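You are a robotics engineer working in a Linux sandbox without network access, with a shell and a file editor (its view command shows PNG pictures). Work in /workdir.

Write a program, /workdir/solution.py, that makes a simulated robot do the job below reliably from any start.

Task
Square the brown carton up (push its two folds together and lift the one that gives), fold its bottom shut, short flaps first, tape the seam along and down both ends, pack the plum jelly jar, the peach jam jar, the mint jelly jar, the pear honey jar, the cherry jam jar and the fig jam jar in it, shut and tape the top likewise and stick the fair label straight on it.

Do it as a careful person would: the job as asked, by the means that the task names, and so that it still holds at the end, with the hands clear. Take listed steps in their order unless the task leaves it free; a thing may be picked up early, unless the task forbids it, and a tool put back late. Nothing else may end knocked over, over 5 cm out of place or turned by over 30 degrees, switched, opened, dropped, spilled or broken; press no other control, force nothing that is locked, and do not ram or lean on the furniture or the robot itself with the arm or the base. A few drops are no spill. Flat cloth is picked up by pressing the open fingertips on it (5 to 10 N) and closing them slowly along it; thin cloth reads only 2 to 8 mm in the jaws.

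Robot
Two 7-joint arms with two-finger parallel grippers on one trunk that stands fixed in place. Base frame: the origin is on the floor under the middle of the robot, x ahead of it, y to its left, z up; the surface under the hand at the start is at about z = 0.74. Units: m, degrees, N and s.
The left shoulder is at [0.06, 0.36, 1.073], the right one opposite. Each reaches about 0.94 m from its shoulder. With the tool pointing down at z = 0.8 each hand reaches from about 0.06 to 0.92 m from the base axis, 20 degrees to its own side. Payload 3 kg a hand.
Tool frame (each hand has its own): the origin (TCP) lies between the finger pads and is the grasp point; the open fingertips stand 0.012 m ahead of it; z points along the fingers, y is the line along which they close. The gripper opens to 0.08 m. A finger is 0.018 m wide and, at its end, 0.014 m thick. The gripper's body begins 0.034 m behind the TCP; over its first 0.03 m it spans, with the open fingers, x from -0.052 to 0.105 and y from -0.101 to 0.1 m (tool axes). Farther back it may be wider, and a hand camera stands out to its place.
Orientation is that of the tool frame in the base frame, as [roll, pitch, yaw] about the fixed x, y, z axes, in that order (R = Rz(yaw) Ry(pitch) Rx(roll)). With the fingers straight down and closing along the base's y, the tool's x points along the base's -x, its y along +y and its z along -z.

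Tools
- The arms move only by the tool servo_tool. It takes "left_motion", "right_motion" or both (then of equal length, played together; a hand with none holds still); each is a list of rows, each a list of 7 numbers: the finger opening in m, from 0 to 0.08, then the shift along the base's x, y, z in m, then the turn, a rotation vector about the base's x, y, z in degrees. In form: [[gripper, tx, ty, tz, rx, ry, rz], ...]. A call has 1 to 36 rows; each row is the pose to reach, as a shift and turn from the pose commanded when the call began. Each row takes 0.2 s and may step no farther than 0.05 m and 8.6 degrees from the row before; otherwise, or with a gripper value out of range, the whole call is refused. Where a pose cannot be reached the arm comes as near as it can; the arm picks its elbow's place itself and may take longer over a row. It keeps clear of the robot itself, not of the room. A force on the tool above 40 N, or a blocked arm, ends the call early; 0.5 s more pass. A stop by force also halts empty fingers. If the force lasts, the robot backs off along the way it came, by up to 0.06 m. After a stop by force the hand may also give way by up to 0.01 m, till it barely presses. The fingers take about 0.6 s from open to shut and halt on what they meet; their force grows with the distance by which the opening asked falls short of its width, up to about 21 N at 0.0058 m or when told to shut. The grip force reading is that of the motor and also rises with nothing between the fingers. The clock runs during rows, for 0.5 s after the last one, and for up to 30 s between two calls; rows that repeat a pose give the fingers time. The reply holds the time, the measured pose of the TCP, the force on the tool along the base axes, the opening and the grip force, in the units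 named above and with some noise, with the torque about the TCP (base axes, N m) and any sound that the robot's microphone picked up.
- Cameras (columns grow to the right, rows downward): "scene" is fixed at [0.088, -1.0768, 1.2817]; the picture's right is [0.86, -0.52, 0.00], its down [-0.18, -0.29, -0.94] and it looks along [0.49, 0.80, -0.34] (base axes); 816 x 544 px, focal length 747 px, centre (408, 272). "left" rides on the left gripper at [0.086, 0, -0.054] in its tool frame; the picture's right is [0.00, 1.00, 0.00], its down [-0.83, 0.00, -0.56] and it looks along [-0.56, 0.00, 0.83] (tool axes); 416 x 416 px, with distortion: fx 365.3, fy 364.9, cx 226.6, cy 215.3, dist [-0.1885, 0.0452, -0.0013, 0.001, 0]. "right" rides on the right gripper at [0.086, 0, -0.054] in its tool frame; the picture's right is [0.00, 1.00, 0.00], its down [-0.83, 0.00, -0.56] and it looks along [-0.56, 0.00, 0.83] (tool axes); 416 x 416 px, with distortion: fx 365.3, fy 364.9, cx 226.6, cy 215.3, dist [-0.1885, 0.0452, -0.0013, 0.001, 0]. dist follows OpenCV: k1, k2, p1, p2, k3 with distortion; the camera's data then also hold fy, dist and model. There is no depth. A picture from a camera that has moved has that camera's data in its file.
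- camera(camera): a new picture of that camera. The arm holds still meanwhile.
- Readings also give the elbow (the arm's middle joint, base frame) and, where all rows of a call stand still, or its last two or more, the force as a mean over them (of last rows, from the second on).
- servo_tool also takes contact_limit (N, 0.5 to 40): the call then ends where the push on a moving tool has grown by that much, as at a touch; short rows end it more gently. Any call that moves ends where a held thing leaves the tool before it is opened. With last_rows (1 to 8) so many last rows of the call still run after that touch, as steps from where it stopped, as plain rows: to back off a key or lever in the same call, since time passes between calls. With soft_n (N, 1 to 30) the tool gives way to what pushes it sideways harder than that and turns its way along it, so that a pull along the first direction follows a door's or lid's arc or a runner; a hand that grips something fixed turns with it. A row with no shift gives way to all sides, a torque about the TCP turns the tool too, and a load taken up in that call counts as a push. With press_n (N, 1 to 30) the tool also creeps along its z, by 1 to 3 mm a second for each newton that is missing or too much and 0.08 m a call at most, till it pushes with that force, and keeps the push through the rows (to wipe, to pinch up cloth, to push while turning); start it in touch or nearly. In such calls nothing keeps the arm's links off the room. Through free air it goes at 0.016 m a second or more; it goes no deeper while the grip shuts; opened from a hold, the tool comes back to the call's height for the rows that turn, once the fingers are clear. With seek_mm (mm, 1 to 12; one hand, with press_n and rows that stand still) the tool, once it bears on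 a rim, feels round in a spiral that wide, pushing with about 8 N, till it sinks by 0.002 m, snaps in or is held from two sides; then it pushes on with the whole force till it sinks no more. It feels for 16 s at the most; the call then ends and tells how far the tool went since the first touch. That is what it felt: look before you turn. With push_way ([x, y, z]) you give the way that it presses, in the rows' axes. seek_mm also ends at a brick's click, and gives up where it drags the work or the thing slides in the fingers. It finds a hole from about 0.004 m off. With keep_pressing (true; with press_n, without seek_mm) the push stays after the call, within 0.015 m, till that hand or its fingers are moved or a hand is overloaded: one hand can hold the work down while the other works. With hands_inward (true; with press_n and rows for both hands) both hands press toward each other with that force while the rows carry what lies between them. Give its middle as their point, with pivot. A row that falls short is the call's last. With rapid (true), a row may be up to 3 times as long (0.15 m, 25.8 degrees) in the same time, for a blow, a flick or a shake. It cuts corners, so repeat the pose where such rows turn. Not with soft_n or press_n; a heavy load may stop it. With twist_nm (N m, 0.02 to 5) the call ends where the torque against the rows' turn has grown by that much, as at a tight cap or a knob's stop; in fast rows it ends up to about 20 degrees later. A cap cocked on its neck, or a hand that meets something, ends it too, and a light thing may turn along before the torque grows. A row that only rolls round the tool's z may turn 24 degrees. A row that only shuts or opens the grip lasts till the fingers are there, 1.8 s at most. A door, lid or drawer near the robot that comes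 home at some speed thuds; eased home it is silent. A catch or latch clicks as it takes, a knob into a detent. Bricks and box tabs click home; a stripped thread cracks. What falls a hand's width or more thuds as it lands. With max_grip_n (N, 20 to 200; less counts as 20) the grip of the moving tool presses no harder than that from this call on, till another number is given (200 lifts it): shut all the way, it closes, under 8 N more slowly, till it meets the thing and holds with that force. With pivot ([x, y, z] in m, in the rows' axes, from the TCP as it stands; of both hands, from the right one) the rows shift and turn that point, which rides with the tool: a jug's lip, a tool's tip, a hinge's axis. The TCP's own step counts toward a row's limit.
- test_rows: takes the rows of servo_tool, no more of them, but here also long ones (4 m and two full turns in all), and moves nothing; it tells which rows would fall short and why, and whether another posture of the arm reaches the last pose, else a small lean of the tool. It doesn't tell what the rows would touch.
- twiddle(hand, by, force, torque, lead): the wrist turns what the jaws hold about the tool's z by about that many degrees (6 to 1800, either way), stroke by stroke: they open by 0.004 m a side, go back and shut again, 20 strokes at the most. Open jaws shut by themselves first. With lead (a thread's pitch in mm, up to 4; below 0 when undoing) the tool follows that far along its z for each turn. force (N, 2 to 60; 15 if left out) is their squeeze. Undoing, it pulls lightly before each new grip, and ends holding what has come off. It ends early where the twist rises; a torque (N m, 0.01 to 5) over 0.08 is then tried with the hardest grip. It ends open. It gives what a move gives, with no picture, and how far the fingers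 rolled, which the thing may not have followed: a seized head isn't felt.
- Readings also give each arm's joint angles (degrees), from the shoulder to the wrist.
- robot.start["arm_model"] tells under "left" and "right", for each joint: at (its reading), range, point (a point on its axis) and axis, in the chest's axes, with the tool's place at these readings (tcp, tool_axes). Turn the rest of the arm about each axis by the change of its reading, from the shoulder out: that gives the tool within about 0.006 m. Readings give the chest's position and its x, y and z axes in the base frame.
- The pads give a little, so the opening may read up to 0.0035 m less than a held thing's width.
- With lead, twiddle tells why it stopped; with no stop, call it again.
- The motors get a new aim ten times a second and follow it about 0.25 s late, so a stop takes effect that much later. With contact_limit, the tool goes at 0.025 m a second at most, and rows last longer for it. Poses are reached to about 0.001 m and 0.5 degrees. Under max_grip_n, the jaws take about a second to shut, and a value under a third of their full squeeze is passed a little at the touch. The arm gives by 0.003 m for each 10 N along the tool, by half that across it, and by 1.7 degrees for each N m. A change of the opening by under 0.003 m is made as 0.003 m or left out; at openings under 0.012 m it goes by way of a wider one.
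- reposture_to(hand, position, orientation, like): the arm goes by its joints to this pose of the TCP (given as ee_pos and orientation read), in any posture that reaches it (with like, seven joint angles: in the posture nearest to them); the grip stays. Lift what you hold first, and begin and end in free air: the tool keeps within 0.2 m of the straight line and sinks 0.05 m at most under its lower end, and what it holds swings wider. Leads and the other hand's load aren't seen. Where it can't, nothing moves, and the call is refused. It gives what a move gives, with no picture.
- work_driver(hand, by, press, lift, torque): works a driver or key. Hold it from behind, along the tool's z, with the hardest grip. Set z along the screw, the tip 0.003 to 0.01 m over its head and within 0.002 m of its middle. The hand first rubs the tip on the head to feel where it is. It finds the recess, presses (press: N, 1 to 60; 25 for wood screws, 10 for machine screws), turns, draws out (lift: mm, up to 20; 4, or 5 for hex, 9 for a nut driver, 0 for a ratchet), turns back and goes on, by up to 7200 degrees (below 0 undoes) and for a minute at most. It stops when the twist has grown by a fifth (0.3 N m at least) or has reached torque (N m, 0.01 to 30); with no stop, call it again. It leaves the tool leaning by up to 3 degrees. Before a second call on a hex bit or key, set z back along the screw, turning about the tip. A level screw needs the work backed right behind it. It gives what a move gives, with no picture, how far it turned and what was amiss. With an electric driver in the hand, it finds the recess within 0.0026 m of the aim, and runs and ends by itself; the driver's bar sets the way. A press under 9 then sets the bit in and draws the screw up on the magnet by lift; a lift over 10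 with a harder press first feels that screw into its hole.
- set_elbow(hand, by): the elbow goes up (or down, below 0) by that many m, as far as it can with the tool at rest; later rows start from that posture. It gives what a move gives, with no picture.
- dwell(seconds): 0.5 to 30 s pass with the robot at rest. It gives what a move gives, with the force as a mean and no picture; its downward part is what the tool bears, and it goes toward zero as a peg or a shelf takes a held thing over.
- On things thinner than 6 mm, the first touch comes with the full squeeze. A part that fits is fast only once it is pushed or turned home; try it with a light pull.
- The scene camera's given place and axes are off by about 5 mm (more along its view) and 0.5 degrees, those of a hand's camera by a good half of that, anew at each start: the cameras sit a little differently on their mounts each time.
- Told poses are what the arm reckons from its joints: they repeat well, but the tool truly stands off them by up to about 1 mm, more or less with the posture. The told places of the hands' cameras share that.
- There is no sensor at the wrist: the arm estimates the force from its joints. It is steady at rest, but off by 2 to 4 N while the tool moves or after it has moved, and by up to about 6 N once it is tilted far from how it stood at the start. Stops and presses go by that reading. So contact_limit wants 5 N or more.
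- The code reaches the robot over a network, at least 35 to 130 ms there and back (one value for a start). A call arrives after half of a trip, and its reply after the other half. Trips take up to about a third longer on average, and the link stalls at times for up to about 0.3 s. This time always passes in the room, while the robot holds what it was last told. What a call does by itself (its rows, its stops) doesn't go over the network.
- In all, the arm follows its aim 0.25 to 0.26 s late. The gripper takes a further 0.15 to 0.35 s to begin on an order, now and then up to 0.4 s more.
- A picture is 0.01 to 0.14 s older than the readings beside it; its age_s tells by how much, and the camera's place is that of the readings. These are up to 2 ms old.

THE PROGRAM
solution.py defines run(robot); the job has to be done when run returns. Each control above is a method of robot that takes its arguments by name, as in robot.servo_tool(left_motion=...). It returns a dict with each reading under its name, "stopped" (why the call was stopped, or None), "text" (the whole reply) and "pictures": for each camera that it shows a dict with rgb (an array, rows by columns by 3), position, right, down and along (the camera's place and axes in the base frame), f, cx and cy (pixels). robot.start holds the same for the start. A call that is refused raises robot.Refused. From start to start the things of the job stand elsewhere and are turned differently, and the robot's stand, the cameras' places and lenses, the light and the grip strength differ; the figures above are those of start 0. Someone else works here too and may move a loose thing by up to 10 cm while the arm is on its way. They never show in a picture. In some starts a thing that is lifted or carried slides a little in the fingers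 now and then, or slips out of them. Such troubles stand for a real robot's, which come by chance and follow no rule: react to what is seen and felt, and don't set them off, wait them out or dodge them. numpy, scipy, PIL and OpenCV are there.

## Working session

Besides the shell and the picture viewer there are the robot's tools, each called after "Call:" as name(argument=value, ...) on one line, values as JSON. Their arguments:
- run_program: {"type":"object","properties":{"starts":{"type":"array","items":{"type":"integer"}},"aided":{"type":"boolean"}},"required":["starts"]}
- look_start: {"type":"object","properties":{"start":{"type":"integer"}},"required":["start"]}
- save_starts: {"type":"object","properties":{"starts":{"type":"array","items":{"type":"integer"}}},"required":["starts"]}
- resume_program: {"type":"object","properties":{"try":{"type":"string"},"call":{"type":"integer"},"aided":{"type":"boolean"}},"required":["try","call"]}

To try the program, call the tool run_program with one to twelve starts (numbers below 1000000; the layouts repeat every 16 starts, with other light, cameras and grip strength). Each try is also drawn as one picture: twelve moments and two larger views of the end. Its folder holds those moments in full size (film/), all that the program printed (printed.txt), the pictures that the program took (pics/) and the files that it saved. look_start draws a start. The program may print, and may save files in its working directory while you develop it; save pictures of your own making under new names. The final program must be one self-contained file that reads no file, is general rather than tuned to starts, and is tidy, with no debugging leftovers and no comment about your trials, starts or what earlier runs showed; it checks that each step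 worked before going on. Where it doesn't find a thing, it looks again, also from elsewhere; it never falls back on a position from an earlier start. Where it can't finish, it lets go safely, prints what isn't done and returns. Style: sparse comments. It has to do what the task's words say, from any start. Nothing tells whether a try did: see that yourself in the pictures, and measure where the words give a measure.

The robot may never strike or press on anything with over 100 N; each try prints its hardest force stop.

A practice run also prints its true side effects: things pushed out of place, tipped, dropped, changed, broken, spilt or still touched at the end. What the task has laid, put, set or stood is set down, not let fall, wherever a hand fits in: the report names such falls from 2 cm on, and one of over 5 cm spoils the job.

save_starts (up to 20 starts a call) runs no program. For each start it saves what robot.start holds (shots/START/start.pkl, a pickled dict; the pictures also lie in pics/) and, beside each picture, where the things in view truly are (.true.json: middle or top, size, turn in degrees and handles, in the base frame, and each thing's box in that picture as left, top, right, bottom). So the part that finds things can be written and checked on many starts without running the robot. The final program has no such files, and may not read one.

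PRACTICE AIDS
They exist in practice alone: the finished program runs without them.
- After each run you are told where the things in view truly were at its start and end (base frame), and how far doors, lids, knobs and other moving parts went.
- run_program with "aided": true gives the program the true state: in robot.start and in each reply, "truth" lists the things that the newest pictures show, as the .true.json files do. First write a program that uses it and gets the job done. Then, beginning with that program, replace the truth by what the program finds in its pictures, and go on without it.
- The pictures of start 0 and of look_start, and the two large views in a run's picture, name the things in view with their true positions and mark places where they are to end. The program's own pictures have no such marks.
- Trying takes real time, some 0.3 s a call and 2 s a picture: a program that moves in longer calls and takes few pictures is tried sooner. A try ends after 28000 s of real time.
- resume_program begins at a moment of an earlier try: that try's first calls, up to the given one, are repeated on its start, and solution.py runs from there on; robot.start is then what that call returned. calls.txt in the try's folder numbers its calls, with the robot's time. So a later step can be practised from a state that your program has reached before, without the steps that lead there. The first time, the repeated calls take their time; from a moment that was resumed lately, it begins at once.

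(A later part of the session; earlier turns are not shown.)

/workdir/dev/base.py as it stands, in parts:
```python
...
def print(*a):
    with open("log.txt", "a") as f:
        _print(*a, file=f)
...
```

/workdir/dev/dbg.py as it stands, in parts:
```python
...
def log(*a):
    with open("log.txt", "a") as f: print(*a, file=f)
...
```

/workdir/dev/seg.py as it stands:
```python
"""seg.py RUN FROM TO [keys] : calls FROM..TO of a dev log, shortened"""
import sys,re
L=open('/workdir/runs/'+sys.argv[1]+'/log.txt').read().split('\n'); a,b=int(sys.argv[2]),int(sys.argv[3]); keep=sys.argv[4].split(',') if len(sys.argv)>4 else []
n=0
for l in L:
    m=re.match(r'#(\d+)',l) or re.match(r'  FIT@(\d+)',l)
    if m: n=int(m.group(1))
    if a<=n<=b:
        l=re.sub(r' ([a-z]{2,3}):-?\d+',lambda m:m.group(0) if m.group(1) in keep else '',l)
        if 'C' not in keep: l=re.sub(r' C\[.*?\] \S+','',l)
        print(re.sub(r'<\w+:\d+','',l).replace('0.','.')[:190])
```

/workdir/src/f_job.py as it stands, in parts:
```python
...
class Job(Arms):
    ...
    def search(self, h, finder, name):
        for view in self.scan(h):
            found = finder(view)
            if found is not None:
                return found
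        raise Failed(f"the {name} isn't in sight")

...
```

```bash
cd /workdir; python dev/seg.py 064_start40 188 256 bbf,fbf,lbf,rbf | grep -v "scan\|let_go\|attempt\|wait" | cut -c1-175; ls runs/064_start40/fit2[45]*; python dev/seg.py 064_start32 156 175 C,bbf | cut -c1-175
```

```text
  FIT@189 [ .6744 -.0981] [-1.4  88.6  9.   9.   -.7  -.3] share [.91, .62] sd [.2 .3] [.2 .2 8.  8.  .5 .5] err [.3 1.2] dyaw -.4  bbf:-1 fbf:-2 lbf:94 rbf:94
#190 318s fold_long:1045 | l [.693,-.001,.972] F[1,-1,-3] o.0595 m61/4 | r [.656,-.196,.971] F[0,-1,0] o.0598 m57/4  bbf:-1 fbf:-2 lbf:94 rbf:94
#191 323s fold_long:1046 | l [.68,-.069,.941] F[1,3,2] o.0595 m54/2 | r [.669,-.128,.941] F[-2,-3,0] o.0598 m62/4  bbf:66 fbf:66 lbf:94 rbf:94
    TEXT stopped in row 13 (left hand): the force on the tool changed by as much as was asked (hand on the other arm); the commanded pose now lies on the row's line, as far al
!!! TROUBLE in folding the long bottom flaps: stopped in row 13 (left hand): the force on the tool changed by as much as was asked (hand on the other arm); the commanded pose 
#198 333s reposture:545 | l [.579,.32,1.1] F[0,0,-2] o.0746 m53/4 q[-10,-6,14,121,2,65,3]  bbf:35 fbf:34 lbf:94 rbf:94
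#199 335s reposture:545 | r [.58,-.45,1.1] F[-2,-1,1] o.0749 m54/4 q[-15,-5,5,120,0,65,-10]  bbf:35 fbf:34 lbf:94 rbf:94
#200 338s overlook:815 | l [.569,.052,1.223] F[-1,0,0] o.0797 m62/4 | r [.569,-.249,1.223] F[-1,-1,0] o.0797 m69/4  bbf:35 fbf:34 lbf:94 rbf:94
  FIT@202 [ .6686 -.1057] [-1.4  9.5  9.   9.   35.2  34.9] share [.85, .85] sd [.2 .3] [.2 .2 8.  8.  .3 .4] err [.9 .1] dyaw -.4  bbf:35 fbf:34 lbf:94 rbf:94
#203 341s fold_long:1045 | l [.687,-.008,.972] F[-2,0,0] o.0595 m60/2 | r [.65,-.203,.972] F[-2,0,0] o.0598 m55/4  bbf:35 fbf:34 lbf:94 rbf:94
#204 345s fold_long:1046 | l [.675,-.078,.93] F[1,9,8] o.0595 m53/2 | r [.665,-.133,.93] F[-3,-10,5] o.0598 m60/4  bbf:79 fbf:80 lbf:94 rbf:94
#205 346s fold_long:1047 | l [.675,-.079,.923] F[-1,10,8] o.0598 m51/2 | r [.665,-.133,.923] F[-3,-12,4] o.0595 m60/4  bbf:88 fbf:89 lbf:94 rbf:94
#207 356s fold_long:1049 | l [.678,-.056,1.066] F[-1,0,-1] o.0595 m52/4 | r [.66,-.155,1.066] F[-2,0,-1] o.0598 m64/4  bbf:52 fbf:52 lbf:94 rbf:94
#208 359s overlook:815 | l [.565,.045,1.222] F[0,0,-1] o.0797 m63/4 | r [.563,-.257,1.224] F[-1,0,-1] o.0797 m68/4  bbf:52 fbf:52 lbf:94 rbf:94
  FIT@210 [ .6689 -.1049] [-1.6  9.4  9.   9.   51.8  52.4] share [.96, .96] sd [.2 .2] [.2 .2 8.  8.  .9 .9] err [.8 1. ] dyaw -.6  bbf:52 fbf:52 lbf:94 rbf:94
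=== STEP 6 taping the bottom, after call 211, real 618 s
#212 362s overlook:815 | l [.565,.046,1.222] F[-1,0,-1] o.0797 m63/4 | r [.564,-.256,1.223] F[-1,0,-1] o.0797 m68/4  bbf:52 fbf:52 lbf:94 rbf:94
  FIT@214 [ .6691 -.1052] [-1.5  9.3  9.   9.   52.   52.4] share [.84, .95, .95] sd [.2 .2] [.2 .2 8.  8.  1.1 1. ] err [.9 .7] dyaw -.5  bbf:52 fbf:52 lbf:94 rbf:94
#215 365s lay_tape:1167 | l [.596,-.092,1.048] F[0,0,-1] o.0797 m68/4 | r [.58,-.45,1.101] F[-2,0,1] o.0797 m54/4  bbf:52 fbf:52 lbf:94 rbf:94
#216 366s lay_tape:1168 | l [.597,-.092,.975] F[1,0,0] o.0797 m70/2  bbf:52 fbf:52 lbf:94 rbf:94
#217 368s lay_tape:1170 | l [.597,-.091,.96] F[2,-1,-1] o.0715 m69/2  bbf:52 fbf:52 lbf:94 rbf:94
#218 369s lay_tape:1170 | l [.596,-.092,.95] F[0,0,4] o.0535 m68/2  bbf:59 fbf:59 lbf:94 rbf:94
#219 370s lay_tape:1170 | l [.596,-.093,.937] F[1,0,5] o.0415 m67/2  bbf:73 fbf:73 lbf:94 rbf:94
#220 372s lay_tape:1171 | l [.596,-.092,.92] F[0,1,13] o.0358 m65/2  bbf:91 fbf:90 lbf:94 rbf:94
#221 374s take_gun:1120 | r [.712,-.531,.934] F[-2,-1,1] o.0398 m69/2  bbf:91 fbf:90 lbf:94 rbf:94
  FIT@222 [ .6783 -.5196] [-15.8] share [.72] sd [.6 .3] [.2] err [-1.2 -.7] dyaw .2 
#223 376s take_gun:1120 | r [.71,-.529,.934] F[-2,-1,1] o.0398 m69/2  bbf:91 fbf:90 lbf:94 rbf:94
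  FIT@224 [ .6785 -.5196] [-15.8] share [.72] sd [.6 .3] [.2] err [-1.  -.6] dyaw .2 
#225 377s take_gun:1126 | r [.71,-.529,.795] F[-2,-1,-1] o.0398 m48/6  bbf:91 fbf:90 lbf:94
#226 378s take_gun:1127 | r [.71,-.529,.764] F[-1,0,0] o.0398 m45/6  bbf:91 fbf:90 lbf:94
#227 380s shut:537 | r [.71,-.529,.765] F[-1,-2,1] o.0221 m45/6  bbf:91 fbf:90 lbf:94
#228 382s take_gun:1133 | r [.71,-.529,.905] F[-2,0,0] o.0000 m58/6  bbf:87 fbf:87 lbf:94 rbf:94
    TEXT stopped in row 6 (right hand): the held thing left the tool; the commanded pose is now the measured one
!!! TROUBLE in taping the bottom: stopped in row 6 (right hand): the held thing left the tool; the commanded pose is now the measured one
#235 392s reposture:545 | l [.58,.32,1.1] F[1,-2,0] o.0516 m53/4 q[-12,-6,16,121,2,65,3]  bbf:53 fbf:53 rbf:94
    MOVED red tape gun [ .749 -.523  .769] -> [ .735 -.552  .769] -3.0 0
#236 394s reposture:545 | r [.58,-.45,1.101] F[-1,-1,0] o.0149 m54/4 q[-10,-5,0,120,0,65,-10]  bbf:53 fbf:53 lbf:94 rbf:94
#237 396s overlook:815 | l [.564,.044,1.223] F[1,0,0] o.0797 m63/4 | r [.564,-.256,1.222] F[-2,-1,1] o.0797 m68/4  bbf:53 fbf:53 lbf:94 rbf:94
  FIT@239 [ .6647 -.1039] [-1.5  89.9  8.   8.   53.   53.4] share [.8, .91, .91] sd [.2 .3] [.2 .2 8.  8.  .8 .9] err [.  1.1] dyaw -.5  bbf:53 fbf:53 lbf:94 rbf:94
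#240 399s lay_tape:1167 | l [.592,-.09,1.048] F[-2,1,1] o.0797 m69/4 | r [.58,-.45,1.099] F[-1,0,0] o.0797 m54/4  bbf:53 fbf:53 lbf:94 rbf:94
#241 400s lay_tape:1168 | l [.591,-.091,.976] F[0,0,-1] o.0797 m70/2  bbf:53 fbf:53 lbf:94 rbf:94
#242 401s lay_tape:1170 | l [.591,-.091,.96] F[0,1,0] o.0718 m69/2  bbf:53 fbf:53 lbf:94 rbf:94
#243 403s lay_tape:1170 | l [.592,-.092,.949] F[1,1,3] o.0538 m68/2  bbf:60 fbf:59 lbf:94 rbf:94
#244 404s lay_tape:1170 | l [.592,-.091,.938] F[-2,2,6] o.0406 m67/2  bbf:73 fbf:73 lbf:94 rbf:94
#245 406s lay_tape:1171 | l [.592,-.092,.92] F[-3,3,11] o.0360 m65/2  bbf:90 fbf:91 lbf:94 rbf:94
#246 408s take_gun:1120 | r [.71,-.528,.934] F[-1,-1,-1] o.0396 m69/2  bbf:90 fbf:91 lbf:94 rbf:94
  FIT@247 [ .6632 -.5324] [-2.2] share [.53] sd [.8 6.1] [3.2] err [-2.8 1.2] dyaw -17.2 
#248 410s take_gun:1120 | r [.694,-.544,.932] F[-2,0,0] o.0396 m71/2  bbf:90 fbf:91 lbf:94 rbf:94
  FIT@249 [ .664  -.5287] [-22.] share [.54] sd [.7 3.4] [1.8] err [-2.4 11.7] dyaw -19.0 
#250 411s take_gun:1120 | r [.695,-.541,.934] F[-2,1,0] o.0396 m71/2  bbf:90 fbf:91 lbf:94 rbf:94
  FIT@251 [ .6644 -.5246] [-24.2] share [.54] sd [.6 1.9] [1.] err [-2.4 13.3] dyaw -21.2 
#252 413s take_gun:1126 | r [.696,-.541,.8] F[0,-2,12] o.0396 m46/6  bbf:90 fbf:91 lbf:94
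#253 414s take_gun:1127 | r [.699,-.542,.801] F[0,0,2] o.0396 m46/6  bbf:88 fbf:88 lbf:94
    TEXT stopped in row 4 (right hand): the force on the tool passed its limit at 53 N (the readings are from after the stop); the commanded pose is now the measured one
!!! TROUBLE in taping the bottom: stopped in row 4 (right hand): the force on the tool passed its limit at 53 N (the readings are from after the stop); the commanded pose is n
runs/064_start40/fit247.jpg
runs/064_start40/fit249.jpg
runs/064_start40/fit251.jpg
#156 230s stand_up:1003 | l [.481,.18,1.02] F[-1,1,0] o.0596 m19/2 | r [.58,-.449,1.1] F[1,1,0] o.0799 m54/4  C[.7,-.055,.742] -89.0/0 bbf:0
#157 235s reposture:545 | l [.502,-.051,.912] F[-2,3,-2] o.0596 m45/4 q[74,26,-18,128,-112,63,68]  C[.723,-.048,.742] -98.0/0 bbf:-0
#158 237s stand_up:1005 | l [.601,-.05,.898] F[-4,2,-2] o.0596 m45/5  C[.723,-.048,.742] -98.0/0 bbf:-0
#159 238s shut:537 | l [.601,-.05,.898] F[-3,2,-1] o.0029 m45/5  C[.721,-.048,.743] -98.0/1 bbf:-2
#160 245s carry_by_flap:1013 | l [.695,-.025,.992] F[7,0,24] o.0027 m49/4  C[.669,-.174,.87] -8.0/91 bbf:-1
#161 246s lower:524 | l [.697,-.025,.991] F[-1,-1,-1] o.0027 m49/4  C[.669,-.174,.869] -8.0/90 bbf:-1
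    TEXT stopped in row 3 (left hand): the force on the tool changed by as much as was asked; the commanded pose now lies on the row's line, as far along as the tool got
!!! TROUBLE in standing it bottom up: something is in the way
#162 247s wait:541 | l [.697,-.025,.991] F[-1,-1,-2] o.0026 m49/4 | r [.58,-.45,1.1] F[0,0,0] o.0799 m54/4  C[.669,-.174,.869] -8.0/90 bbf:-1
#163 249s attempt:750 | r [.58,-.45,1.15] F[1,0,0] o.0799 m60/4  C[.669,-.174,.869] -8.0/90 bbf:-1
#164 249s attempt:750 | r [.58,-.45,1.15] F[1,0,0] o.0799 m60/4  C[.669,-.174,.869] -8.0/90 bbf:-1
#165 250s wait:541 | l [.697,-.025,.992] F[-1,0,-2] o.0026 m49/4 | r [.58,-.45,1.15] F[2,1,1] o.0799 m60/4  C[.669,-.174,.869] -8.0/90 bbf:-1
#166 252s attempt:750 | l [.697,-.025,1.091] F[1,0,-2] o.0026 m37/4  C[.669,-.173,.966] -8.0/90 bbf:-2
#167 253s put_down:775 | l [.692,-.024,.984] F[1,0,6] o.0027 m48/4  C[.655,-.171,.862] -8.0/90 bbf:-1
#168 254s lower:524 | l [.692,-.025,.982] F[1,1,0] o.0026 m49/4  C[.653,-.172,.86] -8.0/90 bbf:-1
    TEXT stopped in row 4 (left hand): the force on the tool changed by as much as was asked; the commanded pose now lies on the row's line, as far along as the tool got
#169 256s attempt:750 | l [.691,-.025,1.083] F[0,0,-1] o.0026 m38/4  C[.653,-.17,.959] -8.0/89 bbf:-2
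#170 257s put_down:775 | l [.69,-.023,.981] F[0,0,0] o.0027 m50/4  C[.65,-.169,.859] -8.0/90 bbf:-1
#171 258s lower:524 | l [.69,-.024,.981] F[-1,0,2] o.0027 m50/4  C[.65,-.169,.859] -8.0/90 bbf:-1
    TEXT stopped in row 3 (left hand): the force on the tool changed by as much as was asked; the commanded pose now lies on the row's line, as far along as the tool got
#172 259s attempt:750 | l [.689,-.023,1.08] F[0,0,-2] o.0026 m39/4  C[.649,-.168,.956] -8.0/89 bbf:-2
#173 260s put_down:775 | l [.69,-.025,.981] F[1,0,1] o.0027 m50/4  C[.649,-.171,.859] -8.0/90 bbf:-1
#174 262s lower:524 | l [.69,-.025,.98] F[0,1,0] o.0027 m49/4  C[.649,-.171,.859] -8.0/90 bbf:-1
    TEXT stopped in row 3 (left hand): the force on the tool changed by as much as was asked; the commanded pose now lies on the row's line, as far along as the tool got
#175 263s lower:524 | l [.69,-.025,.98] F[0,1,-1] o.0027 m50/4  C[.649,-.17,.859] -8.0/90 bbf:-1
    TEXT stopped in row 3 (left hand): the force on the tool changed by as much as was asked; the commanded pose now lies on the row's line, as far along as the tool got
```

```bash
cd /workdir; for d in runs/063* runs/064*; do grep -B1 "reposture.*<stand_up" $d/log.txt | head -2 | sed -E 's/^#([0-9]+) ([0-9]+)s.*(m[0-9]+\/[0-9])( q\[[^]]*\])?.* C(\[[^]]*\] [^ ]*).*/\2s \4 \5/' | tr '\n' ' '; echo $d; done; sed -n '/^#15[5-8] /,+1p' runs/064_start32/log.txt | cut -c1-250; sed -n 155,158p runs/064_start32/calls.txt | cut -c1-250
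```

```text
256s  [0.705,-0.053,0.742] -90.0/0 262s  q[74,26,-19,128,-114,62,69] [0.705,-0.053,0.742] -90.0/0 runs/063_start16
210s  [0.702,-0.045,0.742] -90.0/0 217s  q[74,25,-19,130,-115,62,70] [0.702,-0.045,0.742] -90.0/0 runs/063_start17
218s  [0.702,-0.049,0.742] -90.0/0 223s  q[75,25,-19,129,-114,62,69] [0.702,-0.049,0.742] -90.0/0 runs/063_start18
277s  [0.704,-0.049,0.742] -89.0/0 282s  q[75,26,-19,128,-112,62,68] [0.704,-0.049,0.742] -89.0/0 runs/063_start19
273s  [0.705,-0.055,0.742] -90.0/0 278s  q[74,26,-18,128,-113,62,68] [0.705,-0.055,0.742] -90.0/0 runs/063_start20
255s  [0.701,-0.048,0.742] -90.0/0 260s  q[74,25,-19,130,-115,62,70] [0.701,-0.048,0.742] -90.0/0 runs/063_start22
223s  [0.705,-0.054,0.742] -88.0/0 225s  q[74,27,-18,126,-110,63,67] [0.705,-0.054,0.742] -88.0/0 runs/063_start24
runs/063_start25
230s  [0.7,-0.055,0.742] -89.0/0 235s  q[74,26,-18,128,-112,63,68] [0.723,-0.048,0.742] -98.0/0 runs/064_start32
218s  [0.7,-0.055,0.742] -91.0/0 223s  q[74,25,-19,129,-115,62,69] [0.7,-0.055,0.742] -91.0/0 runs/064_start33
216s  [0.7,-0.052,0.742] -89.0/0 222s  q[74,26,-18,128,-112,63,68] [0.7,-0.052,0.742] -89.0/0 runs/064_start34
214s  [0.702,-0.052,0.742] -90.0/0 219s  q[74,25,-19,129,-114,62,70] [0.702,-0.052,0.742] -90.0/0 runs/064_start35
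212s  [0.705,-0.055,0.742] -89.0/0 217s  q[74,26,-19,128,-113,62,69] [0.705,-0.055,0.742] -89.0/0 runs/064_start36
220s  [0.7,-0.056,0.742] -89.0/0 225s  q[75,26,-18,127,-111,63,68] [0.7,-0.056,0.742] -89.0/0 runs/064_start37
219s  [0.697,-0.053,0.742] -90.0/0 224s  q[75,26,-18,129,-113,63,69] [0.697,-0.053,0.742] -90.0/0 runs/064_start38
215s  [0.703,-0.052,0.742] -90.0/0 221s  q[74,26,-18,128,-114,62,69] [0.703,-0.052,0.742] -90.0/0 runs/064_start39
255s  [0.701,-0.057,0.742] -89.0/0 260s  q[75,27,-18,127,-112,63,68] [0.701,-0.057,0.742] -89.0/0 runs/064_start40
211s  [0.703,-0.055,0.742] -90.0/0 216s  q[74,26,-19,128,-114,62,69] [0.703,-0.055,0.742] -90.0/0 runs/064_start41
#156 230s stand_up:1003 | l [0.481,0.18,1.02] F[-1,1,0] o0.0596 m19/2 | r [0.58,-0.449,1.1] F[1,1,0] o0.0799 m54/4  C[0.7,-0.055,0.742] -89.0/0 bbf:0 bw:88 fbf:-0 lbf:0 ltf:0 lw:92
#157 235s reposture:545<stand_up:1004 | l [0.502,-0.051,0.912] F[-2,3,-2] o0.0596 m45/4 q[74,26,-18,128,-112,63,68]  C[0.723,-0.048,0.742] -98.0/0 bbf:-0 bw:95 fbf:0 lbf:0 lw:85 rbf:-1 rw:85
#158 237s stand_up:1005 | l [0.601,-0.05,0.898] F[-4,2,-2] o0.0596 m45/5  C[0.723,-0.048,0.742] -98.0/0 bbf:-0 bw:95 fbf:0 lbf:0 lw:85 rbf:-1 rw:85
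#159 238s shut:537<carry_by_flap:1011 | l [0.601,-0.05,0.898] F[-3,2,-1] o0.0029 m45/5  C[0.721,-0.048,0.743] -98.0/1 bbf:-2 bw:95 fbf:0 lbf:0 lw:85 rbf:-1 rw:85
155 228.1 s camera
156 230.4 s servo_tool
157 235.4 s reposture_to
158 236.7 s servo_tool
```

```bash
cd /workdir; cat > /tmp/j.py <<'E'
import re,glob,sys,numpy as np
for d in sorted(glob.glob('/workdir/runs/'+sys.argv[1]+'*')):
    last=None; out=[]
    for l in open(d+'/log.txt'):
        m=re.match(r'#(\d+) \d+s (\S+) .* C\[(.*?)\] (\S+)/(\d+)',l)
        if m:
            c=np.array(eval(m.group(3))); y=float(m.group(4)); f=re.sub(r':\d+','',m.group(2))
            if last is not None and (np.linalg.norm(c-last[0])>0.0045 or abs(y-last[1])>2.1) and not re.search('slide_flat|carry_by|turn_over|open_folds|lower',f):
                out.append('#%s %s %s %+.0f'%(m.group(1),f.split('<')[0],((c-last[0])*1000).round().astype(int).tolist(),y-last[1]))
            last=(c,y)
    print(d[-2:],'; '.join(out).replace(', ',','))
E
python /tmp/j.py 064
```

```text
32 #157 reposture [23,7,0] -9; #166 attempt [0,1,97] +0; #167 put_down [-14,2,-104] +0; #169 attempt [0,2,99] +0; #170 put_down [-3,1,-100] +0; #172 attempt [-1,1,97] +0; #173 put_down [0,-3,-97] +0; #313 spread_flaps [-6,2,0] +1
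33 #212 lay_tape [5,0,0] +2; #273 spread_flaps [-9,3,0] +0
34 #152 fold_short [1,1,0] -3; #206 lay_tape [5,0,0] +1; #267 spread_flaps [-5,2,0] +0
35 #266 spread_flaps [-11,2,0] +0
36 
37 
38 #210 lay_tape [6,1,0] +2
39 #266 spread_flaps [-10,2,0] +0
40 #196 attempt [-1,-5,0] +1; #258 attempt [-5,1,0] +0; #283 attempt [-5,0,0] +0
41 #271 spread_flaps [-9,2,0] +0
```

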